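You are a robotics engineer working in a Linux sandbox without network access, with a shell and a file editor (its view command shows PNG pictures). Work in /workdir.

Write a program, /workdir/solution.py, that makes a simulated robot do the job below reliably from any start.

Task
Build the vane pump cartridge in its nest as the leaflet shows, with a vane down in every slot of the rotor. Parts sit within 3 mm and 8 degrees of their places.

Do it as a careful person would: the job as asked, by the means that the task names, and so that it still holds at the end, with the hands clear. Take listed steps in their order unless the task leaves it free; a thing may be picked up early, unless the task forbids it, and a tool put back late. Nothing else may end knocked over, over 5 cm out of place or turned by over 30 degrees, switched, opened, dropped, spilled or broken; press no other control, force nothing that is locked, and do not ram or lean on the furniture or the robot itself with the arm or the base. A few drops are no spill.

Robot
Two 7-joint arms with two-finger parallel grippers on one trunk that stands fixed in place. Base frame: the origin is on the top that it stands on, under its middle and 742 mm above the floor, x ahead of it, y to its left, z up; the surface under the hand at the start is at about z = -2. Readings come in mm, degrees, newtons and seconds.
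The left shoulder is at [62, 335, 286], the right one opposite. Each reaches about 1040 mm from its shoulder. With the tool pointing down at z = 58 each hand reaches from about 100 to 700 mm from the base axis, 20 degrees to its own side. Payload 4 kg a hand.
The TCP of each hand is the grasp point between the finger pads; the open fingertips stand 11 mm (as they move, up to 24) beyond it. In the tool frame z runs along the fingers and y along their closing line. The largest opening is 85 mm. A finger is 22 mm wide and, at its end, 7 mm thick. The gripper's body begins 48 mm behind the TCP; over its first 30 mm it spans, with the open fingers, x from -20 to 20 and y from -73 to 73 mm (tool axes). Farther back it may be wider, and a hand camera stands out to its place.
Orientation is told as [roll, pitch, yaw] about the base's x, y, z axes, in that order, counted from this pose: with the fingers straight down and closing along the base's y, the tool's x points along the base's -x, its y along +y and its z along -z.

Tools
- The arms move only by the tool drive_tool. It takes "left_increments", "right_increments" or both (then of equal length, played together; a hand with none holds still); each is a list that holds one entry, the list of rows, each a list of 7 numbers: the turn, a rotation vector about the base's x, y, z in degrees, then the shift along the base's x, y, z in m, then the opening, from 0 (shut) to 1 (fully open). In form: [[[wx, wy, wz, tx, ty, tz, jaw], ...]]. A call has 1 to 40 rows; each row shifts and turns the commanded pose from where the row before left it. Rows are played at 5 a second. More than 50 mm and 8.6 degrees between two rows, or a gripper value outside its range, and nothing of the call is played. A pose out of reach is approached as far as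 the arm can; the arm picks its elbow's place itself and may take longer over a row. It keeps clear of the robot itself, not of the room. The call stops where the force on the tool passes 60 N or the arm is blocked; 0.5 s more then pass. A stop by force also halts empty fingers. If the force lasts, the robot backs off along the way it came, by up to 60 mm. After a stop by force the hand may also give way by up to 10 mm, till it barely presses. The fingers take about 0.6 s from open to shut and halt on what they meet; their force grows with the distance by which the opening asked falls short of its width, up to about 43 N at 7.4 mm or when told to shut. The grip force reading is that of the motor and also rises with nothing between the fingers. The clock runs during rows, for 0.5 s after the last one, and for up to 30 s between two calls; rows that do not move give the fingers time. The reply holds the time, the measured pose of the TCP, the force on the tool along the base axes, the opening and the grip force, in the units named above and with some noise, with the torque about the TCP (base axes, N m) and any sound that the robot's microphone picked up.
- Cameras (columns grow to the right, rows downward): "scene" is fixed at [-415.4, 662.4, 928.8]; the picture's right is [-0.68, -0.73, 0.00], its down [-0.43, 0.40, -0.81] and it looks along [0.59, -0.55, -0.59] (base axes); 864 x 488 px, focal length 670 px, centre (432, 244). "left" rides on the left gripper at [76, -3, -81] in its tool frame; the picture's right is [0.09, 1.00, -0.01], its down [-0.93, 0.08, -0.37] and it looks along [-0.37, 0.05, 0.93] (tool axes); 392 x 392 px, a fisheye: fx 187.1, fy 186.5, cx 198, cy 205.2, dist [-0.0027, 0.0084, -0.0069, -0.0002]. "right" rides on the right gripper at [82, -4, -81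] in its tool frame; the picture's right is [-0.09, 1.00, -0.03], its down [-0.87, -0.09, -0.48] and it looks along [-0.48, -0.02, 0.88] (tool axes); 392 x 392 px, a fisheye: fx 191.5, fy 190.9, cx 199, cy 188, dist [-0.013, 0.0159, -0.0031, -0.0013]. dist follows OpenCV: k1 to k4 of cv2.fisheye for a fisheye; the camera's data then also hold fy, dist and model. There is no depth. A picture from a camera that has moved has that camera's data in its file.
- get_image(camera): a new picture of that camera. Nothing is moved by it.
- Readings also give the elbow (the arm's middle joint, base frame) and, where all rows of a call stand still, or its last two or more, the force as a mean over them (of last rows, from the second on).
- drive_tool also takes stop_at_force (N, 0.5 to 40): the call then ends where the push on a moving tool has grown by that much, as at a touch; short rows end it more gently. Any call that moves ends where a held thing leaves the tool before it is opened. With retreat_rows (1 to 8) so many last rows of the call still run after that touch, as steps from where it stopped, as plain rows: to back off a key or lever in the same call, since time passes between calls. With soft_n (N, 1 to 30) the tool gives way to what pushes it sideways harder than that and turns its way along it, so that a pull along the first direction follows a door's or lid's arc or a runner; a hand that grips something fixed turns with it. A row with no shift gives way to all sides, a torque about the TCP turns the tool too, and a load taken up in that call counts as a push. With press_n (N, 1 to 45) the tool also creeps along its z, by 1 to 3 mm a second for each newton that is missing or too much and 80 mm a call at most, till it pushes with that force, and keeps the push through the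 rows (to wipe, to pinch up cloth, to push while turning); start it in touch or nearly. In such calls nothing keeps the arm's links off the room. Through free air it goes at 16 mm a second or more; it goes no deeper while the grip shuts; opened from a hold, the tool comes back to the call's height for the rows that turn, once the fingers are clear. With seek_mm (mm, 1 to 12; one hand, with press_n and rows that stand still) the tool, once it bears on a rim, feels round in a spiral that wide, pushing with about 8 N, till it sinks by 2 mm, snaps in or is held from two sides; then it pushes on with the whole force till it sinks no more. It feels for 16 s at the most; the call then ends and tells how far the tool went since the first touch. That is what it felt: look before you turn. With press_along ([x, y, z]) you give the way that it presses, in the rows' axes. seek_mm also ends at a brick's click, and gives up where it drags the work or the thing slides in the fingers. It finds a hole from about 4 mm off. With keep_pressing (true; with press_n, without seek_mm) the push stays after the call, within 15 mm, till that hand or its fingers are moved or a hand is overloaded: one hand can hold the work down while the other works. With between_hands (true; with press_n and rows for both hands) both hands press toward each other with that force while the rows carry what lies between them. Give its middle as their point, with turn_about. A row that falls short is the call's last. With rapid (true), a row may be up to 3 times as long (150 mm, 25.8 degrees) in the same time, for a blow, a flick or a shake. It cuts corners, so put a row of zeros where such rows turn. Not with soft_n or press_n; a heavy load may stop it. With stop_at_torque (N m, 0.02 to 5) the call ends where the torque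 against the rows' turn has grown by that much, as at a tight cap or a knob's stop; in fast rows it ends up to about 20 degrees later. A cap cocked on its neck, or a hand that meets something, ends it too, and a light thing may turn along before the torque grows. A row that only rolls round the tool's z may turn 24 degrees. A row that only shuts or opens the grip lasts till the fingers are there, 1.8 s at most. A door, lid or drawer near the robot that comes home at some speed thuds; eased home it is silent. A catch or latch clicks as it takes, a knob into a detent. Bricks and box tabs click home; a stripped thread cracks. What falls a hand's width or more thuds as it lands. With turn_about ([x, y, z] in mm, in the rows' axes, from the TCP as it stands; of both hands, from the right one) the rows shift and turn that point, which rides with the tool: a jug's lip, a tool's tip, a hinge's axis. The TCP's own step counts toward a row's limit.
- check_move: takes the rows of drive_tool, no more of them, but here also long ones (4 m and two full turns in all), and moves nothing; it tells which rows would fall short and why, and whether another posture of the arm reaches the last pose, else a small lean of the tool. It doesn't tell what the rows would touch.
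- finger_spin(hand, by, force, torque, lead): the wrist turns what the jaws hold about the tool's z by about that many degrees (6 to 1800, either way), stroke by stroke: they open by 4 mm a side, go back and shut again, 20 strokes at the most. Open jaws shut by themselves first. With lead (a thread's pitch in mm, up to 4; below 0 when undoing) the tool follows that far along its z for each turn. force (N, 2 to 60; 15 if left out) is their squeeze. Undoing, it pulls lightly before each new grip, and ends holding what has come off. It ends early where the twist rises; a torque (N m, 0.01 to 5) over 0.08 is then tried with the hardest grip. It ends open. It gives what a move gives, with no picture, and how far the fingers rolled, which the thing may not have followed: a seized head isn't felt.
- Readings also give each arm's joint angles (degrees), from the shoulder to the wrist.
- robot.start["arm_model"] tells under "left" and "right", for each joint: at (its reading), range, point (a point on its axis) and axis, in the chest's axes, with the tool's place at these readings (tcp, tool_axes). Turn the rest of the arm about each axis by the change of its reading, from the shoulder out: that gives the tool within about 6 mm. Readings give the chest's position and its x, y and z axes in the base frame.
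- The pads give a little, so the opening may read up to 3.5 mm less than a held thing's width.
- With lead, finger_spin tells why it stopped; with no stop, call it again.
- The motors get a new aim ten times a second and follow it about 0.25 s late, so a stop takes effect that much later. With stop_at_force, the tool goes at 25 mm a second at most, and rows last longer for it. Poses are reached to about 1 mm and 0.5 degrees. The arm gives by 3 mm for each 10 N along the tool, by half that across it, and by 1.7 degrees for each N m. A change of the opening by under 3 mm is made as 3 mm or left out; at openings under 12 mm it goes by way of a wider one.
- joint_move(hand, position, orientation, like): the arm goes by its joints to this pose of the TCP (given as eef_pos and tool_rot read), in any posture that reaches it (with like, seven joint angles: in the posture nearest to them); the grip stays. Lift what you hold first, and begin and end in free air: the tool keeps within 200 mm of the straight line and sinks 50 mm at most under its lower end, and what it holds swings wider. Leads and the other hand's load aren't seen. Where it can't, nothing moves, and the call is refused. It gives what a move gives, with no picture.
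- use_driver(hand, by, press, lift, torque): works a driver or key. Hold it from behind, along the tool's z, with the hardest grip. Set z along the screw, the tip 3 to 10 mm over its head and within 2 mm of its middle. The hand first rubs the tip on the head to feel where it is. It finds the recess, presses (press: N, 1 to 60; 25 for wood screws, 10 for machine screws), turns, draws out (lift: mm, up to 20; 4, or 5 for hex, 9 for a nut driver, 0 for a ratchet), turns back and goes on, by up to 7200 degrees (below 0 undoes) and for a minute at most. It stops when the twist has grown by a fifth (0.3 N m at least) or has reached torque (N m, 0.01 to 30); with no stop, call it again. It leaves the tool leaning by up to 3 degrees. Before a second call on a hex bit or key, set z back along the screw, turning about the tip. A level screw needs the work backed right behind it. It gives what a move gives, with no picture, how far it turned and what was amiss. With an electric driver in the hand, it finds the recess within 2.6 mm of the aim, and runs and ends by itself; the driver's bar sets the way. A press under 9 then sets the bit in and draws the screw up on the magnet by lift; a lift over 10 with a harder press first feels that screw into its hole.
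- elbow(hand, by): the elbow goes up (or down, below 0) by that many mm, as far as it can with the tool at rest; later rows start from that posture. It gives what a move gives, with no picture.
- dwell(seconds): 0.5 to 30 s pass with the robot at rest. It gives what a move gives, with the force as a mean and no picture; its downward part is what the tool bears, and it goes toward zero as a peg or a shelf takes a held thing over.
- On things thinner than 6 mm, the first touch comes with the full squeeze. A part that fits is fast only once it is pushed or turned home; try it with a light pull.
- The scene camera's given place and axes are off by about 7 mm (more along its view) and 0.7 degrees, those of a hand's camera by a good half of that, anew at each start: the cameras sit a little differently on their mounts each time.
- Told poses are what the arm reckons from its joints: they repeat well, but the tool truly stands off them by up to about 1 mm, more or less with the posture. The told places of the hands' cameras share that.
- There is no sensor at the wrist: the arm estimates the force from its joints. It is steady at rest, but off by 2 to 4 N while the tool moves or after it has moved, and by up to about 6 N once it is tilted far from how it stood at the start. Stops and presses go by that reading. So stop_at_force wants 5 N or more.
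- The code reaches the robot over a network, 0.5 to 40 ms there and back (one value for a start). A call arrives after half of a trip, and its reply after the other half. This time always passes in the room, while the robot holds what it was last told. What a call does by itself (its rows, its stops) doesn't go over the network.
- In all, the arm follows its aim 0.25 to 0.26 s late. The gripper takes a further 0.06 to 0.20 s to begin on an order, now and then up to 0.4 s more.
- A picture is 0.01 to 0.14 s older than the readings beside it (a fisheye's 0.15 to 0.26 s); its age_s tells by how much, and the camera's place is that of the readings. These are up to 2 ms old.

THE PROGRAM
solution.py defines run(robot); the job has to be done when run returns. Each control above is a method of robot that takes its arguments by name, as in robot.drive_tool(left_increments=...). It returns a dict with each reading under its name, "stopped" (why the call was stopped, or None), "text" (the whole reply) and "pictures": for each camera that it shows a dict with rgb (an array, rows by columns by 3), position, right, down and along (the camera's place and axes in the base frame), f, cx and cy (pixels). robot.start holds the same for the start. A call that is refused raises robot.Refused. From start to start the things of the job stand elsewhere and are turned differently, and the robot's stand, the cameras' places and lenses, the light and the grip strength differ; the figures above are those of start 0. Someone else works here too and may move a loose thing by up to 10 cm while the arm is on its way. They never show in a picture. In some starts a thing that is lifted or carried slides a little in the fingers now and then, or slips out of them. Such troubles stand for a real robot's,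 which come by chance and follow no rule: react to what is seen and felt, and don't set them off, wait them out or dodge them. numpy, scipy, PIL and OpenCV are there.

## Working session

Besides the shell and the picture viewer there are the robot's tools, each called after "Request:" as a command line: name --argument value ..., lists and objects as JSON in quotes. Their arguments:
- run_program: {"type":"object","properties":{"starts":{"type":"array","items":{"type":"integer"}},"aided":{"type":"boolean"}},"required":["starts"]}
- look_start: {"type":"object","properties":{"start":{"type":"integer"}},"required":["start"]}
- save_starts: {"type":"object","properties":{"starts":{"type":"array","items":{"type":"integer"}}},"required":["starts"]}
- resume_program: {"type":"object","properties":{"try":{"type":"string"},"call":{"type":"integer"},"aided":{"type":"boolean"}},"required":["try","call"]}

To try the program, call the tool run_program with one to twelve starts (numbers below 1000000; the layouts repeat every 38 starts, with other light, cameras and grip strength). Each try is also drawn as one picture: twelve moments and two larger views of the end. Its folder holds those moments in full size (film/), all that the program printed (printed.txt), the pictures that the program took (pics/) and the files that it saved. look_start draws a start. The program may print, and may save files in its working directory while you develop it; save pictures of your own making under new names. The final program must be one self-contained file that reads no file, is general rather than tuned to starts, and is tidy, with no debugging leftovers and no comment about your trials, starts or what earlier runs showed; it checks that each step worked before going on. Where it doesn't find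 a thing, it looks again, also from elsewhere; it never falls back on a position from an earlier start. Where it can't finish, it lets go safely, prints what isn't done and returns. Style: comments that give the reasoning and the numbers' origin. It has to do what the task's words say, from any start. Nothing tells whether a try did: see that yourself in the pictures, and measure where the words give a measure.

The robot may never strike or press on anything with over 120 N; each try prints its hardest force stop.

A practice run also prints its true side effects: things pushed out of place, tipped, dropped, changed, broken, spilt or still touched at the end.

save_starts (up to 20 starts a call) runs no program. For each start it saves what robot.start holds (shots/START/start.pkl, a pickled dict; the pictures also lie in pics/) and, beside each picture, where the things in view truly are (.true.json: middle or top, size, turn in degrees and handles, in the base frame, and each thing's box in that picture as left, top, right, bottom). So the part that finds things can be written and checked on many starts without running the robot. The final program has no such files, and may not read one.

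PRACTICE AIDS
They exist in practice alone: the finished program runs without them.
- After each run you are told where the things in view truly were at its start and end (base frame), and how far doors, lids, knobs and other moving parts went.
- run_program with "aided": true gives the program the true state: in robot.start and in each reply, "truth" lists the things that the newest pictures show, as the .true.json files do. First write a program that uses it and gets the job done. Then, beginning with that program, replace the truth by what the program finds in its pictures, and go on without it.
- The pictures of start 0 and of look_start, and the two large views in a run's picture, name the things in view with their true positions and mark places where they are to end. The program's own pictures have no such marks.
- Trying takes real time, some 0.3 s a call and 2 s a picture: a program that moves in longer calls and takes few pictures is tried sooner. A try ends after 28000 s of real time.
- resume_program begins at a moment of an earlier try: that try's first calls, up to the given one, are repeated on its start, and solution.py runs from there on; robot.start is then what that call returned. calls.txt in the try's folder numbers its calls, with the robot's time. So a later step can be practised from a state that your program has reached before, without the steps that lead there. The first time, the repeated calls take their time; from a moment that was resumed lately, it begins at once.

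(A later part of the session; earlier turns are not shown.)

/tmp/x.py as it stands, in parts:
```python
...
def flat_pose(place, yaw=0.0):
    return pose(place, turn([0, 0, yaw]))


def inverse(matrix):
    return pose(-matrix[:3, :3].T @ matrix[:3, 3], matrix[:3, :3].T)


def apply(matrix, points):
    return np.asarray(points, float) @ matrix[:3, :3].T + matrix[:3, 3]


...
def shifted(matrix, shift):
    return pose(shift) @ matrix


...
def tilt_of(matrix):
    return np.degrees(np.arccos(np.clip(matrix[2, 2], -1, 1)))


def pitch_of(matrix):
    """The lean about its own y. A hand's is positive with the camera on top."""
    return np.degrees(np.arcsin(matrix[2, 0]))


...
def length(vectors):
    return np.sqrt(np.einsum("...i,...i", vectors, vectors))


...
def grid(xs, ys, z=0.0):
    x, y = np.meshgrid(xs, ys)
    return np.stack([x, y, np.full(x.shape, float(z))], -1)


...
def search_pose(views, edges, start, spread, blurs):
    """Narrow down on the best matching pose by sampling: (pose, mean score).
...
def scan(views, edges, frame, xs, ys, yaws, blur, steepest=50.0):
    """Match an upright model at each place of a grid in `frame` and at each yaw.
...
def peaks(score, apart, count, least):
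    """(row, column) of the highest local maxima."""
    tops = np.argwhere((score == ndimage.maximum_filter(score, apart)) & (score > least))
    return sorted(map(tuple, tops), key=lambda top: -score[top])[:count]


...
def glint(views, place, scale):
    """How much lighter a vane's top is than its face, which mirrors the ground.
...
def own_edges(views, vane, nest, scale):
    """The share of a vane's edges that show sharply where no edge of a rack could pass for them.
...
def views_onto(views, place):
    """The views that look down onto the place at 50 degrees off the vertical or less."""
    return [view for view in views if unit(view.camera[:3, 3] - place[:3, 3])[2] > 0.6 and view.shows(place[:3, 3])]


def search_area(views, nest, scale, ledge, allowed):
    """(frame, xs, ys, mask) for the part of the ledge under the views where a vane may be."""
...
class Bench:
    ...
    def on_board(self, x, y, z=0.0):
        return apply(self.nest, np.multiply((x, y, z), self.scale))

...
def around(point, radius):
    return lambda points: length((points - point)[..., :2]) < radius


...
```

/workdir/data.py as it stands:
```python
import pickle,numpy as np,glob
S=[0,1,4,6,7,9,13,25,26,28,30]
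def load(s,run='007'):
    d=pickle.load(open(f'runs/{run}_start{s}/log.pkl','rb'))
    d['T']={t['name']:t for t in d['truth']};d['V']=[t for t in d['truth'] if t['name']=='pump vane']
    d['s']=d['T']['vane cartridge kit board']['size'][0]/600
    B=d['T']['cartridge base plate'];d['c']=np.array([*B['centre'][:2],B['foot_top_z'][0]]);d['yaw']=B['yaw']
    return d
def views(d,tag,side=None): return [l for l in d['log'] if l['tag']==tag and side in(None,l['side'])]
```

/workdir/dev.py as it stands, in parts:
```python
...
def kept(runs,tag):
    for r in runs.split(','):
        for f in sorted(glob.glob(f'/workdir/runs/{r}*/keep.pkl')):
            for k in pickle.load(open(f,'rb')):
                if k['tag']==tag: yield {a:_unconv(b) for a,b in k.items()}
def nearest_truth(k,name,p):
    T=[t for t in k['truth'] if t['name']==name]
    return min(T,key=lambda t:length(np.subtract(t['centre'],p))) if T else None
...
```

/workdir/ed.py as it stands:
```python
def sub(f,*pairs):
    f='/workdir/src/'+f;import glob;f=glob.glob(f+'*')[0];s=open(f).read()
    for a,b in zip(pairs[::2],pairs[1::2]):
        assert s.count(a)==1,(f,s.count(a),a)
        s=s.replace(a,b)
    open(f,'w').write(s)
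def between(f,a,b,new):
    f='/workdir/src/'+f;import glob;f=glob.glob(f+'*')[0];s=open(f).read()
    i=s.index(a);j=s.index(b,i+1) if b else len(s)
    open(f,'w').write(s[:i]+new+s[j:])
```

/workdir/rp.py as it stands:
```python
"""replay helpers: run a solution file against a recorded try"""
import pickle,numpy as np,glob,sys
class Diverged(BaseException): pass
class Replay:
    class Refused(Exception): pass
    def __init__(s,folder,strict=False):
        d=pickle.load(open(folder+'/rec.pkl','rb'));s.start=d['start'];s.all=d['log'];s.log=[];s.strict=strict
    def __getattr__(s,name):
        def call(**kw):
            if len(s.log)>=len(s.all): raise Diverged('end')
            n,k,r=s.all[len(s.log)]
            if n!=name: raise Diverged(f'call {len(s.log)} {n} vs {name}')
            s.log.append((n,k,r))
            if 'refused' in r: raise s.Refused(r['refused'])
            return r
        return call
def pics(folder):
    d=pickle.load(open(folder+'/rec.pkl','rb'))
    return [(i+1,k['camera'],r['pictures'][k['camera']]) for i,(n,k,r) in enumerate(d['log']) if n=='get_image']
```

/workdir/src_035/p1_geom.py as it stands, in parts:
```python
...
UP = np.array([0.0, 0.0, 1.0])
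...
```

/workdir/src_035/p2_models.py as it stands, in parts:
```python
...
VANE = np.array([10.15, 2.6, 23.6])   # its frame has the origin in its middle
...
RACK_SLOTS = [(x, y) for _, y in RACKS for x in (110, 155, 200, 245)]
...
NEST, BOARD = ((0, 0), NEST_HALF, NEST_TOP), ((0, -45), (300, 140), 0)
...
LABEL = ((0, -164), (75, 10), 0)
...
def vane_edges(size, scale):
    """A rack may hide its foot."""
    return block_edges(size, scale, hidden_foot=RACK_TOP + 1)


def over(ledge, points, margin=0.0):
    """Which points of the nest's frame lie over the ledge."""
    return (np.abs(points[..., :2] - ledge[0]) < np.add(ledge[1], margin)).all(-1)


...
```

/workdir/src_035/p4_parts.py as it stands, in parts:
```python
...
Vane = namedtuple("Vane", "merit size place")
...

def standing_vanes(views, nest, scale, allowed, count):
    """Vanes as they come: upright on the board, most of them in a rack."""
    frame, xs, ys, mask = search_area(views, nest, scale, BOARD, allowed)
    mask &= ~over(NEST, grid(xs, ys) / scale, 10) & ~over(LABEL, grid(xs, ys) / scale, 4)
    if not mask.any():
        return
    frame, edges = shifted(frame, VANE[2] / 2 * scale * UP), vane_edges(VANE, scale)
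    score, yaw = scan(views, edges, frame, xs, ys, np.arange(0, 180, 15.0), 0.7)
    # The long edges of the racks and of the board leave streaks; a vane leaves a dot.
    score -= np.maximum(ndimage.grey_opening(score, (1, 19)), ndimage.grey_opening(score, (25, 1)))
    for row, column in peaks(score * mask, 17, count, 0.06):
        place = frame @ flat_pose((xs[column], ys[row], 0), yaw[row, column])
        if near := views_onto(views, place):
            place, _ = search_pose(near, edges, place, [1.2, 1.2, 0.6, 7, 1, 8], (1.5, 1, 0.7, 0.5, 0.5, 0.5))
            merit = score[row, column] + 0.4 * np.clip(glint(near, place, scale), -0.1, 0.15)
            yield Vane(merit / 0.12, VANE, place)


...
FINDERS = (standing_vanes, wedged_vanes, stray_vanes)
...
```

View /workdir/v/vw.png

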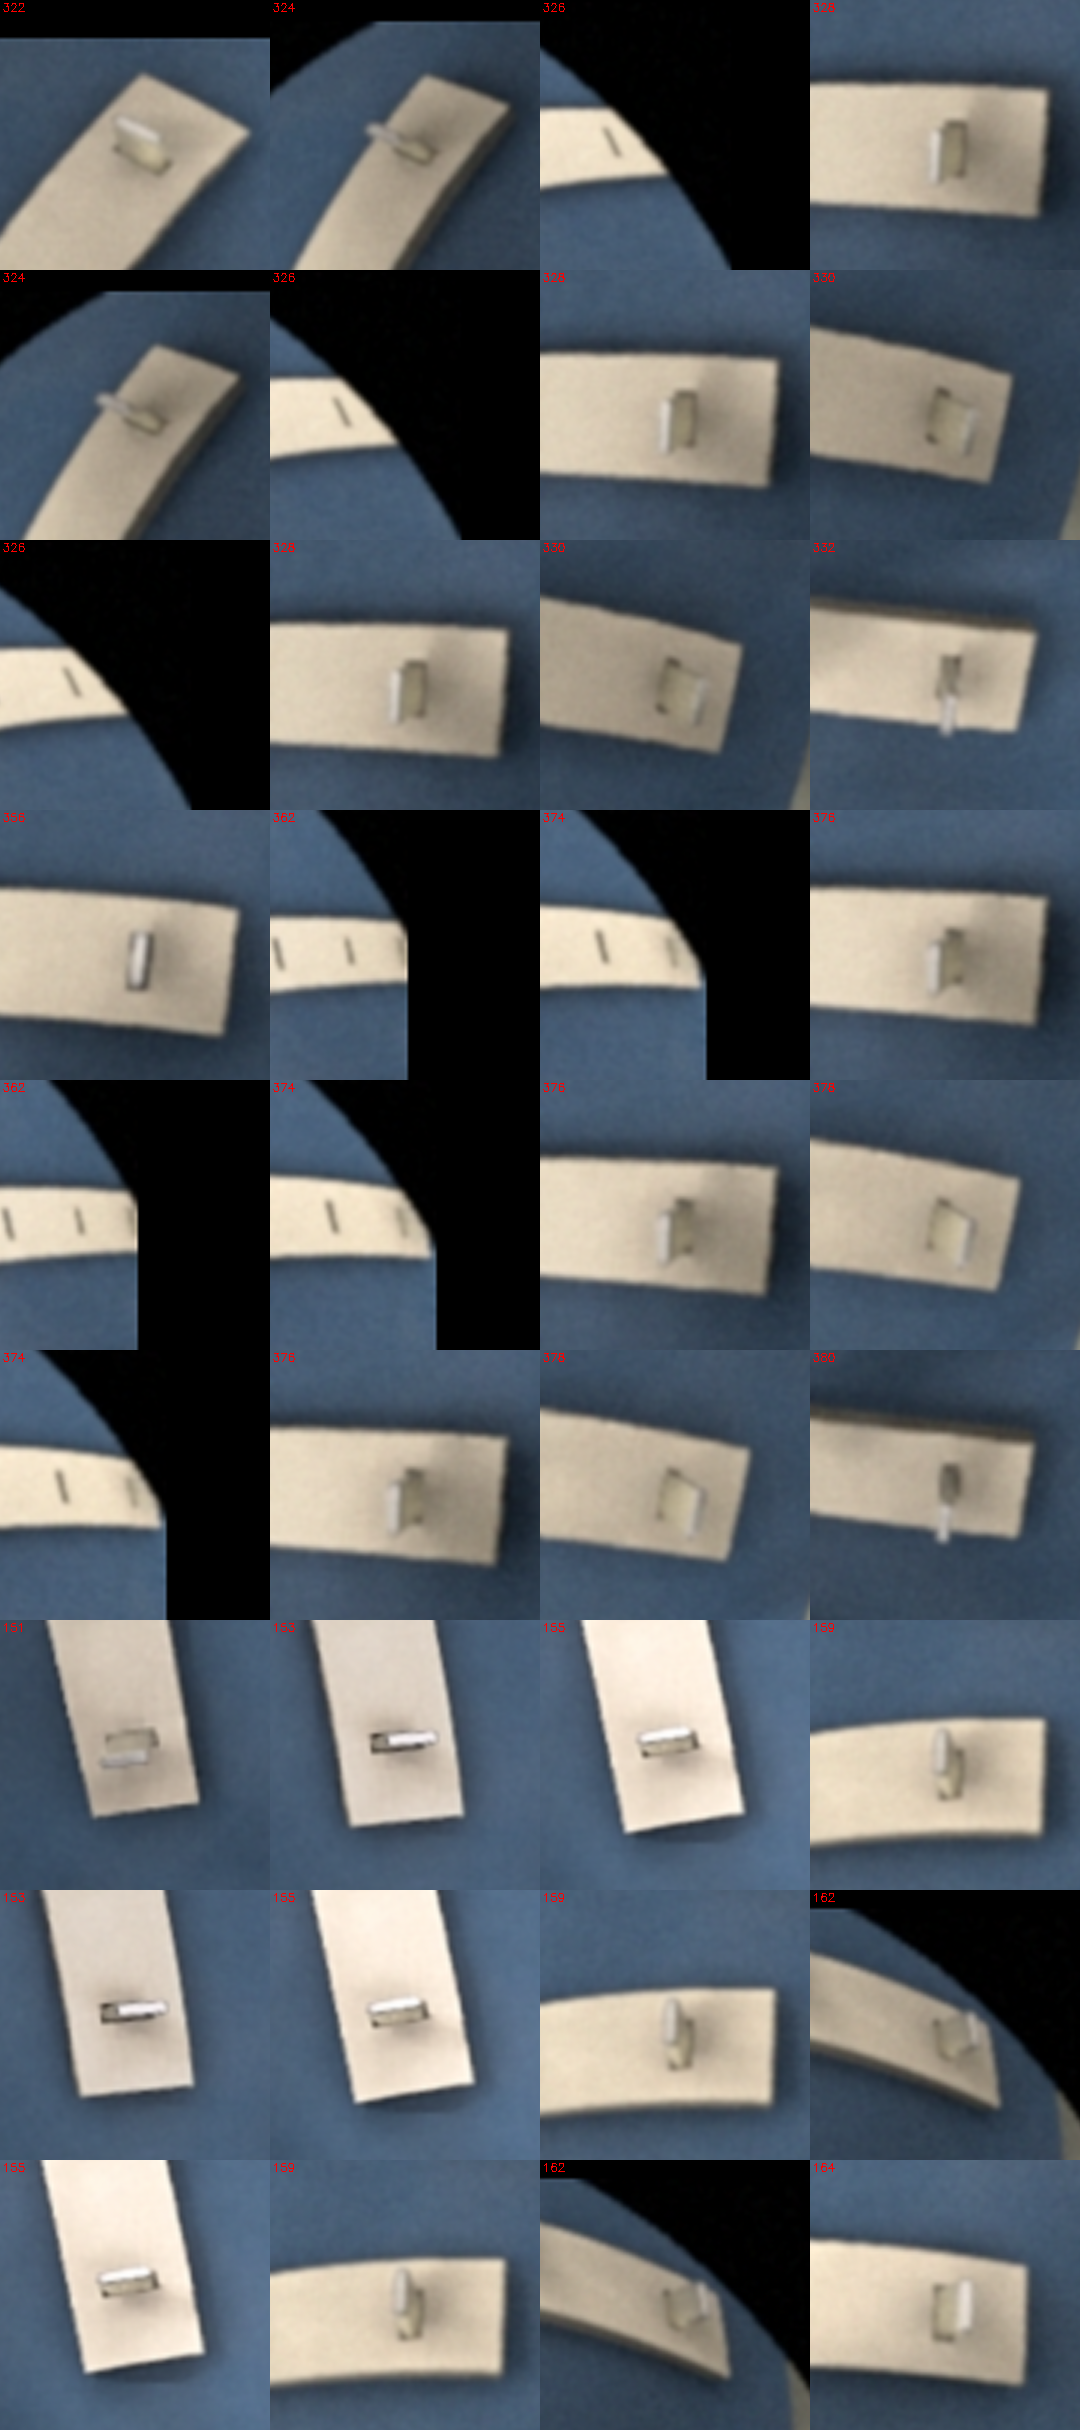

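```bash
cd /workdir && python hook.py 036 2>&1 | grep runs/; cat dev.py; sed -n 1,432p src/p1_geom.py | sed -n '/^class View/,$p'
```

```text
runs/036_start400 369 369 13
runs/036_start401 352 352 11
runs/036_start402 364 364 12
runs/036_start403 346 346 9
runs/036_start404 527 527 27
runs/036_start406 546 546 18
runs/036_start407 395 395 15
import glob,sys
from data import *;from mont import *
for f in sorted(glob.glob('/workdir/src/p*.py')): exec(compile(open(f).read(),f,'exec'))
class FakeArm: pass
def mkviews(d):
    arms={}
    for l in d['log']:
        k=l['side']
        if k not in arms:
            a=arms[k]=FakeArm();a.side=k
            st=d['start'];Rr=Rotation.from_euler('xyz',st[k+'_tool_rot'],degrees=True).as_matrix()@np.diag([-1.,1,-1])
            a.told_mount=inverse(pose(st[k+'_eef_pos'],Rr))@camera_pose(st['pictures'][k]);a.mount=a.told_mount.copy()
        arms[k].opening=l['open'];l['v']=View(l['pic'],arms[k])
    d['arms']=arms
    return d
def V(d,tag,side=None): return [l['v'] for l in views(d,tag,side)]
def overlay(view,items,zoom=4,half=None,mind=True,size=None):
    px=[]
    for e,T in items:
        i,p,n=visible_samples(view,e,T,mind);px.append(p)
    allp=np.concatenate([view.project(apply(T,e.points)) for e,T in items])
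    c=(allp.min(0)+allp.max(0))/2;h=half or (np.ptp(allp,axis=0).max()/2+8)
    if size: zoom=size/(2*h)
    n=int(2*h*zoom);M=np.array([[zoom,0,-(c[0]-h)*zoom],[0,zoom,-(c[1]-h)*zoom]])
    im=np.clip(cv2.warpAffine(view.smooth,M,(n,n),flags=cv2.INTER_CUBIC),0,255).astype(np.uint8)
    for p,col in zip(px,[(255,0,0),(0,255,0),(255,0,255),(0,255,255)]*9):
        for q in p: cv2.circle(im,tuple(np.round((M[:,:2]@q+M[:,2])*16).astype(int)),16,col,-1,cv2.LINE_AA,4)
    return im

def calibrated(s):
    d=mkviews(load(s))
    for k,a in d['arms'].items():
        a.mount,a.nest,a.scale=pickle.load(open('/workdir/cal2.pkl','rb'))[(s,k)]
    return d
def crop(view,point,half=24,zoom=3):
    c=view.project(np.asarray(point,float));n=2*half*zoom
    M=np.array([[zoom,0,-(c[0]-half)*zoom],[0,zoom,-(c[1]-half)*zoom]],float)
    return np.clip(cv2.warpAffine(view.smooth,M,(n,n),flags=cv2.INTER_CUBIC),0,255).astype(np.uint8)
def label(im,t):
    im=np.ascontiguousarray(im);cv2.putText(im,str(t),(2,11),0,.38,(255,0,0));return im
np.set_printoptions(suppress=True,linewidth=200,precision=2)
def _unconv(x):
    if isinstance(x,list): return [_unconv(y) for y in x]
    if isinstance(x,dict) and 'isview' in x:
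        a=FakeArm();a.told_mount=x['told_mount'];a.mount=x['mount'];a.opening=x['opening'];a.side=x['side'];T=x['told']
        return View(dict(rgb=x['rgb'],f=x['focal'][0],fy=x['focal'][1],cx=x['centre'][0],cy=x['centre'][1],dist=x['dist'],model='fisheye',position=T[:3,3],right=T[:3,0],down=T[:3,1],along=T[:3,2]),a)
    return x
def kept(runs,tag):
    for r in runs.split(','):
        for f in sorted(glob.glob(f'/workdir/runs/{r}*/keep.pkl')):
            for k in pickle.load(open(f,'rb')):
                if k['tag']==tag: yield {a:_unconv(b) for a,b in k.items()}
def nearest_truth(k,name,p):
    T=[t for t in k['truth'] if t['name']==name]
    return min(T,key=lambda t:length(np.subtract(t['centre'],p))) if T else None
LAST=[]
def note(*a): LAST[:]=a
def keep(*a,**k): pass
def show(T): return np.r_[T[:3,3],turn_vector(T[:3,:3])]
class View:
    """A picture with its lens and its place. `arm` carries the camera, if any."""

    def __init__(self, picture, arm=None):
        self.smooth = cv2.GaussianBlur(np.asarray(picture["rgb"], np.float32), (0, 0), 0.6)
        self.focal = np.array([picture["f"], picture.get("fy", picture["f"])])
        self.centre = np.array([picture["cx"], picture["cy"]])
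        self.dist = picture["dist"] if picture.get("model") == "fisheye" else None
        self.told = camera_pose(picture)
        self.arm = arm
        self.fields = {}
        if arm is not None:
            self.tool = self.told @ inverse(arm.told_mount)
            self.opening = arm.opening

    @property
    def camera(self):
        return self.told if self.arm is None else self.tool @ self.arm.mount

    def pixels(self, local):
        """Pixels of points given in the camera's own axes."""
        if self.dist is None:
            return self.centre + self.focal * local[..., :2] / np.maximum(local[..., 2:], 1.0)
        off_axis = length(local[..., :2]) + 1e-9
        angle = np.arctan2(off_axis, local[..., 2])
        square = np.minimum(angle * angle, 2.0)
        k = self.dist
        bent = angle * (1 + square * (k[0] + square * (k[1] + square * (k[2] + square * k[3]))))
        return self.centre + self.focal * local[..., :2] * (bent / off_axis)[..., None]

    def project(self, points):
        return self.pixels(apply(inverse(self.camera), points))

    def shows(self, points, mind_gripper=True):
        """Which points lie in the picture and not behind the camera's own gripper."""
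        pixels = self.project(points)
        size = np.array(self.smooth.shape[1::-1])
        seen = ((pixels > 3) & (pixels < size - 4)).all(-1)
        if self.dist is not None:  # the fisheye's disc ends about 1.1 rad off its axis
            seen &= length((pixels - self.centre) / self.focal) < 1.04
        if self.arm is not None and mind_gripper:
            eye, local = self.arm.mount[:3, 3], apply(inverse(self.tool), points)
            half, tip = self.opening / 2, fingertip(self.opening)
            seen &= ~box_hides(eye, local, (-22, -75, -150), (22, 75, tip - 36))
            for side in ((1, 1, 1), (1, -1, 1)):
                seen &= ~box_hides(eye * side, local * side,
                                   (-12, half - 1, -60), (12, half + 9, tip + 1.5))
                seen &= ~box_hides(eye * side, local * side,
                                   (-12, half + 5, -60), (12, half + 17, tip - 6))
        return seen

    def colours(self, points):
        return lookup(self.smooth, self.project(points))

    def edge_match(self, points, along, blur):
        """From -1 to 1: how well the picture shows edges through the points along `along`."""
        if blur not in self.fields:
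            self.fields[blur] = cv2.GaussianBlur(edge_field(self.smooth), (0, 0), blur)
        pixels = self.project(points)
        x, y = np.moveaxis(unit(self.project(points + 0.1 * along) - pixels), -1, 0)
        field = lookup(self.fields[blur], pixels, cv2.INTER_LINEAR)
        return field[..., 0] * (y * y - x * x) - field[..., 1] * 2 * x * y


def edge_field(rgb):
    """The gradient's direction as a doubled angle, so that both signs count alike.

    Its length levels off, so that a faint edge counts nearly as much as a stark one.
    """
    dx, dy = (cv2.Scharr(rgb, cv2.CV_32F, *order) / 32 for order in ((1, 0), (0, 1)))
    field = np.stack([(dx * dx - dy * dy).mean(-1), (2 * dx * dy).mean(-1)], -1)
    strength = np.sqrt(length(field))[..., None]
    return field / (strength * strength + 6 * strength + 6)


def lookup(image, pixels, how=cv2.INTER_CUBIC):
    """The image's values at any array of pixel positions."""
    flat = pixels.reshape(-1, 2).astype(np.float32)
    count = len(flat)
    flat = np.concatenate([flat, np.zeros((1024 - count % 1024, 2), np.float32)])
    values = cv2.remap(image, flat.reshape(-1, 1024, 2), None, how)
    return values.reshape(len(flat), -1)[:count].reshape(pixels.shape[:-1] + image.shape[2:])


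# ---------------------------------------------------------------------------
# Edge models and how they are fitted to pictures
# ---------------------------------------------------------------------------

class Edges:
    """Sample points on a thing's edges, in its own frame.

    across: the direction across the edge, in the face that it bounds.
    wall:   from the edge to the other end of the wall below it.
    sign:   +1 where the picture gets lighter along `across`, -1 darker, 0 either.
    posts:  upright cylinders (x, y, radius, foot, top) that may hide samples.
    boxes:  likewise, boxes (low corner, high corner).
    """

    def __init__(self, points, along, across, wall=0.0, sign=0, posts=(), boxes=()):
        self.points = np.asarray(points, float)
        self.along = np.broadcast_to(along, self.points.shape)
        self.across = np.broadcast_to(across, self.points.shape)
        self.wall = np.broadcast_to(wall, len(self.points))
        self.sign = np.broadcast_to(sign, len(self.points))
        self.posts, self.boxes = list(posts), list(boxes)

    @staticmethod
    def join(pieces, scale=1.0, posts=(), boxes=()):
        def all_of(name):
            return np.concatenate([getattr(piece, name) for piece in pieces])
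        return Edges(all_of("points") * scale, all_of("along"), all_of("across"),
                     all_of("wall") * scale, all_of("sign"),
                     [np.multiply(post, scale) for post in posts],
                     [np.multiply(box, scale) for box in boxes])


def arc(x, y, z, radius, count, span=(0, 360), hole=False, **more):
    angles = span[0] + (span[1] - span[0]) * (np.arange(count) + 0.5) / count
    out = heading(angles)
    return Edges((x, y, z) + radius * out, heading(angles + 90), -out if hole else out, **more)


def line(start, end, across, count, **more):
    start, end = np.asarray(start, float), np.asarray(end, float)
    share = (np.arange(count)[:, None] + 0.5) / count
    return Edges(start + share * (end - start), unit(end - start), np.asarray(across, float), **more)


def visible_samples(view, edges, place, mind_gripper=True):
    """Samples that show as clean edges: (indices, pixels, pixel normals)."""
    eye = apply(inverse(place), view.camera[:3, 3])
    points = apply(place, edges.points)
    seen = view.shows(points, mind_gripper)
    for post in edges.posts:
        seen &= ~post_hides(eye, edges.points, *post)
    for box in edges.boxes:
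        seen &= ~box_hides(eye, edges.points, *box)
    pixels = view.project(points)
    along = unit(view.project(apply(place, edges.points + 0.1 * edges.along)) - pixels)
    normals = along[:, ::-1] * (1, -1)
    across = view.project(apply(place, edges.points + 0.1 * edges.across)) - pixels
    normals *= np.where((normals * across).sum(-1) < 0, -1, 1)[:, None]
    # A wall that shows as a sliver blurs into the edge above it and shifts it.
    foot = view.project(apply(place, edges.points - edges.wall[:, None] * UP))
    sliver = ((foot - pixels) * normals).sum(-1)
    seen &= (sliver < 0.5) | (sliver > 3.0)
    index = np.flatnonzero(seen)
    return index, pixels[index], normals[index]


def edge_profiles(view, pixels, normals, sign, offsets):
    """Colour gradient (grey levels a pixel) at offsets along each normal."""
    step = offsets[1] - offsets[0]
    stations = np.append(offsets - step / 2, offsets[-1] + step / 2)
    spots = pixels[:, None] + stations[:, None] * normals[:, None]
    along = normals[:, None, ::-1] * (1, -1)
    colours = sum(lookup(view.smooth, spots + k * along) for k in (-1, 0, 1)) / 3
    change = np.diff(colours, axis=1) / step
    strength = length(change) / np.sqrt(3)
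    return np.where(sign[:, None] * change.sum(-1) < 0, 0, strength)


class Matches:
    """Where a picture shows the edges that a model expects within `reach` pixels."""

    def __init__(self, view, edges, place, reach, mind_gripper=True):
        index, pixels, normals = visible_samples(view, edges, place, mind_gripper)
        offsets = np.arange(-reach - 0.5, reach + 0.51, 0.5)
        strength = edge_profiles(view, pixels, normals, edges.sign[index], offsets)
        inner = strength[:, 1:-1]
        peaks = (inner >= strength[:, :-2]) & (inner > strength[:, 2:])
        merit = peaks * inner * np.exp(-0.5 * (offsets[1:-1] / reach) ** 2)
        rows, best = np.arange(len(index)), merit.argmax(1)
        before, at, after = (strength[rows, best + k] for k in range(3))
        vertex = 0.5 * (before - after) / np.minimum(before - 2 * at + after, -1e-6)
        offset = offsets[best + 1] + 0.5 * np.clip(vertex, -0.5, 0.5)
        found = peaks[rows, best] & (at > 2.5)  # grain alone gives 1 to 2 levels a pixel
        self.view, self.expected = view, len(index)
        self.index, self.normals = index[found], normals[found]
        self.pixels = (pixels + offset[:, None] * normals)[found]
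        self.weight = np.minimum(at[found] / 10, 1)

    def misses(self, in_camera, points):
        """Pixels by which the model, at this pose in the camera's axes, misses the edges."""
        pixels = self.view.pixels(apply(in_camera, points[self.index]))
        return ((pixels - self.pixels) * self.normals).sum(-1)


EDGE_NOISE = 0.3  # pixels


def solve(misses, weight, values, spread, tolerance, rounds=3):
    """Robust Gauss-Newton steps. `spread` is how far each value may stray from zero."""
    values, spread = np.array(values, float), np.asarray(spread, float)
    free = np.flatnonzero(spread > 0)
    now = misses(values)
    steps = np.minimum(spread, 1.0) * 1e-3
    slopes = np.stack([(misses(values + steps[k] * (np.arange(len(values)) == k)) - now) / steps[k]
                       for k in free], 1)
    for _ in range(rounds):
        trust = weight / (1 + (now / tolerance) ** 2) ** 2 / EDGE_NOISE ** 2
        normal = slopes.T @ (slopes * trust[:, None]) + np.diag(spread[free] ** -2)
        pull = slopes.T @ (trust * now) + values[free] / spread[free] ** 2
        values[free] -= np.linalg.solve(normal, pull)
        now = misses(values)
    return values, now


def fit_pose(views, edges, start, spread, reaches=(5, 3, 2, 1.5), in_hand=False):
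    """Fit a model to pictures: (pose, share of its visible edges that were found).

    With in_hand the pose is in the tool's frame, else in the base frame.
    """
    step, share = np.zeros(6), 0.0
    frames = [view.tool if in_hand else np.eye(4) for view in views]
    lenses = [inverse(view.camera) @ frame for view, frame in zip(views, frames)]
    for reach in reaches:
        place = nudged(start, step)
        found = [Matches(view, edges, frame @ place, reach) for view, frame in zip(views, frames)]
        weight = np.concatenate([m.weight for m in found])
        if len(weight) < 8:
            return place, 0.0

        def misses(trial):
            moved = nudged(start, trial)
            return np.concatenate([m.misses(lens @ moved, edges.points)
                                   for m, lens in zip(found, lenses)])

        step, left = solve(misses, weight, step, spread, 0.6 * reach)
        share = (np.abs(left) < 0.7).sum() / sum(m.expected for m in found)
    return nudged(start, step), share


def match_scores(view, edges, start, steps, blur, mind_gripper=True):
    """The mean edge match of a model at the start pose nudged by each of the steps."""
    index = visible_samples(view, edges, start, mind_gripper)[0]
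    if len(index) < 4:
        return np.zeros(len(steps))
    turns = Rotation.from_rotvec(steps[:, 3:], degrees=True).as_matrix().transpose(0, 2, 1)
    points = apply(start, edges.points[index] @ turns + steps[:, None, :3])
    along = edges.along[index] @ turns @ start[:3, :3].T
    return view.edge_match(points, along, blur).mean(-1)


def total_match(views, edges, place, blur):
    return sum(match_scores(view, edges, place, np.zeros((1, 6)), blur)[0] for view in views)


def search_pose(views, edges, start, spread, blurs):
    """Narrow down on the best matching pose by sampling: (pose, mean score).

    Unlike fit_pose it is not caught by the wrong one of two close, parallel edges.
    """
    random = np.random.default_rng(0)
    middle, scatter = edges.points.mean(0), np.diag(np.square(spread, dtype=float))
    for blur in blurs:
        draws = random.multivariate_normal(np.zeros(6), scatter, 400)
        steps = draws.copy()  # turn about the middle of the edges, not about the origin
        steps[:, :3] += middle - Rotation.from_rotvec(draws[:, 3:], degrees=True).apply(middle)
        scores = np.mean([match_scores(view, edges, start, steps, blur) for view in views], 0)
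        best = np.argsort(-scores)[:24]
        start = nudged(start, steps[best[:6]].mean(0))
        scatter = np.cov(draws[best].T) + 0.05 * scatter
    return start, scores[best[:6]].mean()


def scan(views, edges, frame, xs, ys, yaws, blur, steepest=50.0):
    """Match an upright model at each place of a grid in `frame` and at each yaw.

    Edges at the model's own heights add up over the views; others smear out. A view
    counts where it looks down at most `steepest` degrees off the vertical.
    Returns the best score and the best yaw for each place.
    """
    upright = edges.along[:, 2] ** 2 > 0.5
    layers = sorted(set(zip(edges.points[:, 2].round(3), upright)))
    diagonals = heading(np.array([0.0, 45.0])) @ frame[:3, :3].T
    maps = []
    for z, stands in layers:
        points = apply(frame, grid(xs, ys, z))
        ways = UP[None] if stands else diagonals
        total, count = np.zeros((len(ways), len(ys), len(xs))), np.full((len(ys), len(xs)), 0.5)
        for view in views:
            ray = view.camera[:3, 3] - points
            near = length(ray[..., :2]) < ray[..., 2] * np.tan(np.radians(steepest))
            near[near] = view.shows(points[near])
            total[:, near] += view.edge_match(points[near], ways[:, None], blur)
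            count += near
        maps.append((total / count).astype(np.float32))
    pitch = xs[1] - xs[0]
    half = int(length(edges.points[:, :2]).max() / pitch) + 2
    cells = np.arange(-half, half + 1)
    scores = np.zeros((len(yaws), len(ys), len(xs)))
    for score, yaw in zip(scores, yaws):
        points, along = edges.points @ turn(yaw * UP).T, edges.along @ turn(yaw * UP).T
        columns, rows = (np.maximum(1 - np.abs(points[:, [k]] / pitch - cells), 0) for k in (0, 1))
        doubled = [along[:, 0] ** 2 - along[:, 1] ** 2, 2 * along[:, 0] * along[:, 1]]
        for (z, stands), layer in zip(layers, maps):
            own = (points[:, 2].round(3) == z) & (upright == stands)
            for image, weight in zip(layer, [1.0] if stands else doubled):
                score += cv2.filter2D(image, -1, (rows.T * (own * weight)) @ columns,
                                      borderType=cv2.BORDER_CONSTANT)
    return scores.max(0) / len(edges.points), np.asarray(yaws)[scores.argmax(0)]
```

```bash
cd /workdir && ls runs/*/keep.pkl | cut -d/ -f2 | tr '\n' ' '; sed -n '/^def vane_edges/,/^def /p' src/p2_models.py; cat > t_v11.py <<'E'
from dev import *
rows=[]
for k in kept(sys.argv[1],'vane_at'):
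    views,nest,scale=k['views'],k['nest'],k['scale'];g=k['guess'][2][:3,3]
    T=np.array([t['centre'] for t in k['truth'] if t['name']=='pump vane']+[[0,0,0]])
    frame, xs, ys, mask = search_area(views, nest, scale, BOARD, around(g,60))
    mask &= ~over(NEST, grid(xs, ys) / scale, 10) & ~over(LABEL, grid(xs, ys) / scale, 4)
    if not mask.any(): continue
    frame, edges = shifted(frame, VANE[2] / 2 * scale * UP), vane_edges(VANE, scale)
    raw, yaw = scan(views, edges, frame, xs, ys, np.arange(0, 180, 15.0), 0.7)
    score = raw- np.maximum(ndimage.grey_opening(raw, (1, 19)), ndimage.grey_opening(raw, (25, 1)))
    for row, column in peaks(score * mask, 17, 6, 0.05):
        place = frame @ flat_pose((xs[column], ys[row], 0), yaw[row, column])
        if near := views_onto(views, place):
            place, s2 = search_pose(near, edges, place, [1.2, 1.2, 0.6, 7, 1, 8], (1.5, 1, 0.7, 0.5, 0.5, 0.5))
            v=Vane(0,VANE,place)
            sl=min(length(apply(nest,np.multiply((*s,0),scale))[:2]-place[:2,3]) for s in RACK_SLOTS)
            rows.append((k['run'],k['call'],views[0].arm.side,len(near),length(T-place[:3,3]).min(),length((g-place[:3,3])[:2]),sl,raw[row,column],score[row,column],s2,glint(near,place,scale),own_edges(views,v,nest,scale)))
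pickle.dump(rows,open('t11_%s.pkl'%sys.argv[1][:3],'wb'))
E
(python t_v11.py 036 & python t_v11.py 026,025 ; wait)
```

```text
012_start0 013_start39 013_start44 013_start45 013_start47 013_start51 013_start63 013_start64 013_start66 014_start90 014_start91 015_start100 015_start91 015_start92 015_start93 016_start100 016_start114 016_start117 016_start120 016_start123 016_start93 023_start118 024_start116 024_start130 024_start131 024_start133 024_start139 026_start195 026_start198 026_start200 026_start204 026_start205 026_start208 026_start220 036_start400 036_start401 036_start402 036_start403 036_start404 036_start406 036_start407 def vane_edges(size, scale):
    """A rack may hide its foot."""
    return block_edges(size, scale, hidden_foot=RACK_TOP + 1)


def over(ledge, points, margin=0.0):
```

```bash
cd /workdir && python t_v11.py 024 && cat > t_v12.py <<'E'
import pickle,glob,numpy as np
np.set_printoptions(suppress=True,linewidth=200,precision=2)
rows=sum((pickle.load(open(f,'rb')) for f in sorted(glob.glob('t11_*.pkl'))),[])
A=np.array([r[3:] for r in rows]);n,dt,dg,sl,raw,sc,s2,gl,own=A.T
m=(sc+.4*np.clip(gl,-.1,.15))/.12*np.minimum(own/.35,1)
m2=(s2+.0*sc+1.0*np.clip(gl,-.1,.15))*np.minimum(own/.35,1)
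pos=(dt<3.5)&(dg<12);neg=(dt>14)&(n>=3)
print(pos.sum(),neg.sum(),(neg&(sl<3)).sum())
for nm,x in dict(m=m,m2=m2,raw=raw,sc=sc,s2=s2,gl=gl,own=own).items(): print(nm,np.percentile(x[pos],[0,2,5,10,50]),np.percentile(x[neg],[50,90,95,99,100]),np.percentile(x[neg&(sl<3)],[50,90,100]))
for i in np.flatnonzero(pos)[np.argsort(m[pos])[:14]]: print('P',rows[i][:3],A[i],m[i].round(2))
for i in np.flatnonzero(neg)[np.argsort(-m[neg])[:14]]: print('N',rows[i][:3],A[i],m[i].round(2))
E
python t_v12.py
```

```text
229 941 128
m [0.52 0.72 1.25 1.63 2.28] [0.04 0.54 0.79 1.41 1.96] [0.   0.14 0.65]
m2 [0.12 0.25 0.33 0.4  0.54] [0.01 0.2  0.28 0.4  0.48] [0.   0.05 0.25]
raw [0.1  0.13 0.15 0.16 0.23] [0.1  0.15 0.17 0.2  0.28] [0.1  0.12 0.16]
sc [0.09 0.11 0.13 0.15 0.22] [0.08 0.12 0.13 0.16 0.26] [0.08 0.11 0.17]
s2 [0.22 0.27 0.3  0.31 0.4 ] [0.21 0.29 0.32 0.35 0.41] [0.26 0.32 0.37]
gl [-0.57 -0.19 -0.01  0.07  0.26] [-0.    0.03  0.06  0.52  1.22] [-0.    0.03  1.22]
own [0.39 0.58 0.64 0.67 0.8 ] [0.03 0.64 0.79 0.87 0.92] [0.   0.09 0.29]
P ('036/404', 332, 'left') [ 3.    1.91  2.53  1.25  0.1   0.1   0.24 -0.26  0.73] 0.52
P ('026/220', 898, 'left') [ 3.    2.17  2.26  4.44  0.15  0.09  0.33 -0.06  0.85] 0.57
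P ('026/220', 456, 'left') [ 3.    2.65  2.24  5.    0.13  0.11  0.22 -0.26  0.83] 0.57
P ('026/220', 770, 'left') [ 3.    2.64  1.74  4.73  0.14  0.09  0.26 -0.05  0.85] 0.59
P ('036/404', 139, 'right') [ 4.    0.76  0.67  0.53  0.16  0.12  0.35 -0.43  0.77] 0.71
P ('036/404', 456, 'left') [ 3.    2.93  3.37  2.21  0.14  0.13  0.31 -0.27  0.8 ] 0.73
P ('036/404', 300, 'left') [ 3.    1.74  0.4   1.52  0.13  0.13  0.31 -0.02  0.7 ] 0.98
P ('036/402', 128, 'right') [ 4.    1.72  1.59  1.09  0.16  0.16  0.35 -0.11  0.68] 1.02
P ('036/404', 480, 'left') [3.   1.81 2.41 1.43 0.13 0.12 0.28 0.02 0.69] 1.09
P ('036/404', 131, 'right') [ 4.    1.45  1.63  1.43  0.18  0.18  0.37 -0.57  0.77] 1.15
P ('026/200', 341, 'right') [ 4.    2.37  1.69  1.19  0.18  0.17  0.32 -0.07  0.62] 1.18
P ('036/400', 128, 'right') [4.   1.16 1.41 0.71 0.13 0.12 0.29 0.05 0.63] 1.18
P ('036/407', 130, 'right') [4.   0.74 2.43 1.12 0.18 0.15 0.38 0.02 0.78] 1.35
P ('026/220', 265, 'left') [4.   2.83 5.9  5.04 0.13 0.1  0.3  0.2  0.78] 1.37
N ('024/133', 627, 'left') [  3.    44.32  43.64 251.2    0.2    0.17   0.3    0.21   0.8 ] 1.96
N ('026/200', 166, 'right') [ 4.   60.31  7.6  59.96  0.2   0.17  0.23  0.16  0.77] 1.94
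N ('026/200', 365, 'right') [ 3.   63.71 55.13 59.82  0.2   0.16  0.25  0.22  0.85] 1.8
N ('024/116', 1345, 'left') [  4.   124.34  26.97 314.85   0.18   0.15   0.3    0.21   0.87] 1.77
N ('026/200', 301, 'right') [ 3.   59.97  4.21 59.64  0.14  0.15  0.23  1.03  0.8 ] 1.71
N ('026/200', 313, 'right') [ 3.   55.21 13.18 54.92  0.15  0.13  0.25  0.46  0.77] 1.61
N ('026/200', 289, 'right') [ 3.   54.86  6.8  54.56  0.14  0.13  0.27  0.6   0.75] 1.58
N ('026/200', 325, 'right') [ 3.   55.63 12.22 55.32  0.12  0.12  0.25  0.49  0.74] 1.5
N ('026/200', 319, 'right') [ 3.   64.31 11.79 64.08  0.15  0.12  0.31  0.35  0.85] 1.48
N ('026/200', 295, 'right') [ 3.   63.84  9.58 63.49  0.12  0.11  0.2   0.51  0.83] 1.44
N ('024/133', 433, 'right') [  4.    64.85  62.61 238.42   0.14   0.1    0.29   0.52   0.77] 1.36
N ('026/200', 419, 'right') [ 3.   60.33 59.78 59.95  0.14  0.1   0.28  0.72  0.71] 1.33
N ('026/200', 313, 'right') [ 3.   82.87 29.66 74.37  0.16  0.12  0.26  0.06  0.79] 1.18
N ('026/200', 349, 'right') [ 4.   61.3   1.2  60.96  0.21  0.18  0.26 -0.43  0.84] 1.16
```

```bash
cd /workdir && cat >> t_v12.py <<'E'
print()
m=(sc+.4*np.where(sl<6,.15,np.clip(gl,-.1,.15)))/.12*np.minimum(own/.35,1)
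neg=(dt>14)&(sl<6)
print(neg.sum())
for i in np.flatnonzero(pos)[np.argsort(m[pos])[:8]]: print('P',rows[i][:3],A[i],m[i].round(2))
for i in np.flatnonzero(neg)[np.argsort(-m[neg])[:10]]: print('N',rows[i][:3],A[i],m[i].round(2))
neg=(dt>4)&(dt<14)&(sl<6)
for i in np.flatnonzero(neg)[np.argsort(-m[neg])[:10]]: print('M',rows[i][:3],A[i],m[i].round(2))
E
python t_v12.py | tail -30
```

```text
225
P ('026/220', 770, 'left') [ 3.    2.64  1.74  4.73  0.14  0.09  0.26 -0.05  0.85] 1.26
P ('026/220', 898, 'left') [ 3.    2.17  2.26  4.44  0.15  0.09  0.33 -0.06  0.85] 1.28
P ('036/404', 332, 'left') [ 3.    1.91  2.53  1.25  0.1   0.1   0.24 -0.26  0.73] 1.36
P ('026/220', 265, 'left') [4.   2.83 5.9  5.04 0.13 0.1  0.3  0.2  0.78] 1.37
P ('026/220', 456, 'left') [ 3.    2.65  2.24  5.    0.13  0.11  0.22 -0.26  0.83] 1.4
P ('036/400', 128, 'right') [4.   1.16 1.41 0.71 0.13 0.12 0.29 0.05 0.63] 1.5
P ('036/404', 480, 'left') [3.   1.81 2.41 1.43 0.13 0.12 0.28 0.02 0.69] 1.53
P ('036/404', 139, 'right') [ 4.    0.76  0.67  0.53  0.16  0.12  0.35 -0.43  0.77] 1.54
N ('024/133', 363, 'left') [ 4.   14.07 14.61  1.29  0.1   0.11  0.33 -0.03  0.29] 1.17
N ('026/220', 480, 'left') [ 4.   69.5   5.71  0.55  0.14  0.14  0.29 -0.    0.18] 0.85
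N ('024/130', 173, 'left') [ 4.   20.7  39.14  1.31  0.09  0.1   0.33  0.04  0.2 ] 0.74
N ('026/220', 678, 'left') [ 3.   27.   59.74  4.44  0.12  0.11  0.2  -0.    0.17] 0.7
N ('026/220', 882, 'left') [ 4.   14.31 48.78  0.47  0.1   0.07  0.25  0.01  0.22] 0.69
N ('024/130', 541, 'left') [ 3.   81.81 61.18  5.65  0.13  0.12  0.17 -0.    0.14] 0.58
N ('026/220', 670, 'left') [ 4.   28.72  1.21  0.98  0.11  0.11  0.32  0.02  0.12] 0.48
N ('026/198', 348, 'left') [  4.   145.83  45.08   3.19   0.1    0.09   0.22   0.03   0.12] 0.44
N ('026/220', 866, 'left') [ 4.   42.86 17.55  1.66  0.07  0.05  0.21  0.04  0.16] 0.44
N ('024/130', 565, 'left') [  4.   119.93   0.78   1.     0.11   0.09   0.35   0.03   0.12] 0.43
M ('026/200', 172, 'right') [ 3.    5.05 46.62  4.21  0.2   0.17  0.28  0.24  0.6 ] 1.9
M ('026/208', 172, 'left') [ 3.    5.02 43.41  4.55  0.17  0.14  0.29  0.02  0.65] 1.66
M ('026/220', 297, 'left') [ 3.    5.39 43.4   2.85  0.16  0.12  0.21 -0.13  0.6 ] 1.5
M ('026/220', 736, 'left') [ 4.    4.66 53.99  5.03  0.13  0.11  0.3   0.22  0.7 ] 1.42
M ('026/200', 194, 'right') [ 2.    5.82 51.12  5.16  0.15  0.11  0.25  0.04  0.44] 1.38
M ('026/220', 794, 'left') [ 4.    8.99 12.4   5.33  0.1   0.08  0.23  0.18  0.53] 1.2
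M ('026/208', 172, 'left') [ 2.    5.85 57.99  5.97  0.13  0.08  0.27  0.17  0.36] 1.17
M ('026/220', 842, 'left') [ 4.    6.16 41.9   2.17  0.07  0.07  0.2  -0.02  0.51] 1.1
M ('024/130', 301, 'left') [ 3.   13.66 44.65  2.09  0.08  0.07  0.18  0.02  0.19] 0.61
M ('024/130', 247, 'left') [ 4.   11.01 10.96  1.53  0.1   0.08  0.23  0.21  0.18] 0.61
```

```bash
cd /workdir && cat t_v10.py; echo ----; cat t_v9.py; grep -n "RACK_SLOTS" src/*.py
```

```text
from dev import *
T=[];F=[];E=[]
for i,k in enumerate(kept(sys.argv[1],"vane")):
    f=find_vanes(k['views'],k['nest'],k['scale'],lambda p:length(p[...,:2]-k['guess'][:2,3])<20,2)
    t=nearest_truth(k,'pump vane',k['guess'][:3,3]);there=t and length(np.subtract(t['centre'],k['guess'][:3,3]))<18
    if not f: print(i,'none',there);continue
    m,p=f[0];t=nearest_truth(k,'pump vane',p[:3,3]);d=p[:3,:3].T@np.subtract(t['centre'],p[:3,3])
    if length(d[:2])<2.5: T.append(m);E.append([*d,wrap(t['yaw']-yaw_of(p),180)])
    else: F.append(m);print(i,k['run'],there,m,d)
print(np.sort(T)[:10],np.sort(F)[::-1][:10]);E=np.array(E);print(E.mean(0),E.std(0),np.abs(E).max(0))
for k in kept(sys.argv[1],'survey'):
    V_=np.array(list({tuple(t['centre']) for t in k['alltruth'] if t['name']=='pump vane'}))
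    print(k['run'],' '.join('%s%.2f'%('*' if length(V_-p[:3,3]).min()<4 else '',m) for m,p in find_vanes(k['views'],k['nest'],k['scale'],lambda p:length(p[...,:2]-k['nest'][:2,3])>68,14)).replace('0.','.'))
for tag in ('rotor','after'):
    A=[];B=[]
    for k in kept(sys.argv[1],tag):
        r=measure_rotor(k['view'],k['nest'],k['scale'])
        for j,a in enumerate(SLOT_ANGLES): (A if j<k['slot']+(tag=='after') else B).append(slot_contrast(k['view'],r,a,k['scale']))
    print(tag,'full',np.sort(A)[:8],np.median(A),'empty',np.sort(B)[-8:],np.median(B))
----
from dev import *
def glint(views,place,scale):
    out=[]
    top=np.linspace((-3.5,0,VANE[2]/2),(3.5,0,VANE[2]/2),7)
    for view in views:
        eye=unit(apply(inverse(place),view.camera[:3,3]))
        if abs(eye[1])>0.25 and eye[2]>0.6 and view.shows(apply(place,top*scale)).all():
            a,b=(lightness(view.colours(apply(place,(top+off)*scale))) for off in (0,(0,np.sign(eye[1])*VANE[1]/2,-4)))
            out.append(np.percentile(a-b,30))
    return np.mean(out) if out else 0,len(out)
for k in kept('012,013','survey'):
    V_=np.array(list({tuple(t['centre']) for t in k['alltruth'] if t['name']=='pump vane'}))
    o=[]
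    for sc,p in spot_vanes(k['views'],k['nest'],k['scale'])[:16]:
        near=[v for v in k['views'] if unit(v.camera[:3,3]-p[:3,3])[2]>0.65 and v.shows(p[None,:3,3])[0]]
        q=search_pose(near,vane_edges(k['scale']),p,[1,1,.6,7,1,8],(1,.7,.5,.5))[0] if near else p
        d=length(V_-p[:3,3]).min();g,n=glint(k['views'],q,k['scale'])
        o.append('%s%.2f/%.2f(%d)'%('*' if d<5 else '',sc,g,n))
    print(k['run'],' '.join(o).replace('0.','.'))
src/p2_models.py:25:RACK_SLOTS = [(x, y) for _, y in RACKS for x in (110, 155, 200, 245)]
src/p4_parts.py:109:    clear = [~over((slot, RACK_SLOT_HALF), on_top, margin - (1, 0)) for slot in RACK_SLOTS]
src/p4_parts.py:175:    for slot in RACK_SLOTS:
src/pa_vanes.py:28:        if min(length((bench.on_board(*slot) - middle)[:2]) for slot in RACK_SLOTS) < 6:
```

```bash
cd /workdir && python - <<'E'
from ed import *
sub('p4','''def standing_vanes(''','''def in_rack_slot(point, nest, scale):
    return length(apply(inverse(nest), point)[:2] - np.multiply(RACK_SLOTS, scale)).min() < 6


def standing_vanes(''',
'''            merit = score[row, column] + 0.4 * np.clip(glint(near, place, scale), -0.1, 0.15)
            yield Vane(merit / 0.12, VANE, place)
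''','''            # Its face may mirror a white rack; but then its place in a slot speaks for it.
            sign = 1 if in_rack_slot(place[:3, 3], nest, scale) else glint(near, place, scale)
            yield Vane((score[row, column] + 0.4 * np.clip(sign, -0.1, 0.15)) / 0.12, VANE, place)
''')
sub('pa','''min(length((bench.on_board(*slot) - middle)[:2]) for slot in RACK_SLOTS) < 6''','''in_rack_slot(middle, bench.nest, bench.scale)''')
E
python hook.py 028 2>&1 | grep runs/
cat > t_v13.py <<'E'
from dev import *
# vane_at on kept data: print cases near rack slots whose truth is tilted, and all misses
n=0
for k in kept(sys.argv[1],'vane_at'):
    views,nest,scale=k['views'],k['nest'],k['scale'];g=k['guess'][2][:3,3]
    if length(apply(inverse(nest), g)[:2] - np.multiply(RACK_SLOTS, scale)).min()>18: continue
    t=nearest_truth(k,'pump vane',g);there=t and length(np.subtract(t['centre'],g)[:2])<12
    f=[vane._replace(merit=vane.merit * min(own_edges(views, vane, nest, scale) / 0.35, 1))+(fi.__name__[:3],) for fi in FINDERS for vane in fi(views, nest, scale, around(g,12), 2)]
    f.sort(key=first_of,reverse=True);n+=1
    ok=f and f[0][0]>1
    d=length(np.subtract(t['centre'],f[0][2][:3,3])) if t and f else 99
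    tilt=t.get('tilt',0) if there else 0
    if bool(ok)!=bool(there) or (ok and d>3.2) or 11<tilt<80 or 100<tilt<169 or (ok and tilt<11 and f[0][3]!='sta'):
        print(k['run'],k['call'],bool(there),'tilt',tilt,'d %.1f'%d,[(v[3],round(float(v[0]),2),int(v[1][2]),int(pitch_of(v[2])),int(tilt_of(v[2]))) for v in f[:3]],flush=True)
print(n)
E
(timeout 520 python t_v13.py 028 > a.txt & timeout 520 python t_v13.py 026,036_start404 > b.txt; wait); cat a.txt b.txt
```

```text
runs/028_start267 453 453 15
runs/028_start272 544 544 17
runs/028_start273 677 677 24
runs/028_start275 872 872 33
runs/028_start277 540 540 24
runs/028_start278 429 429 13
runs/028_start279 910 910 37
Still running in the background as job /tmp/bash_jobs.1000/8d19340b0cda (pid 12137).
```

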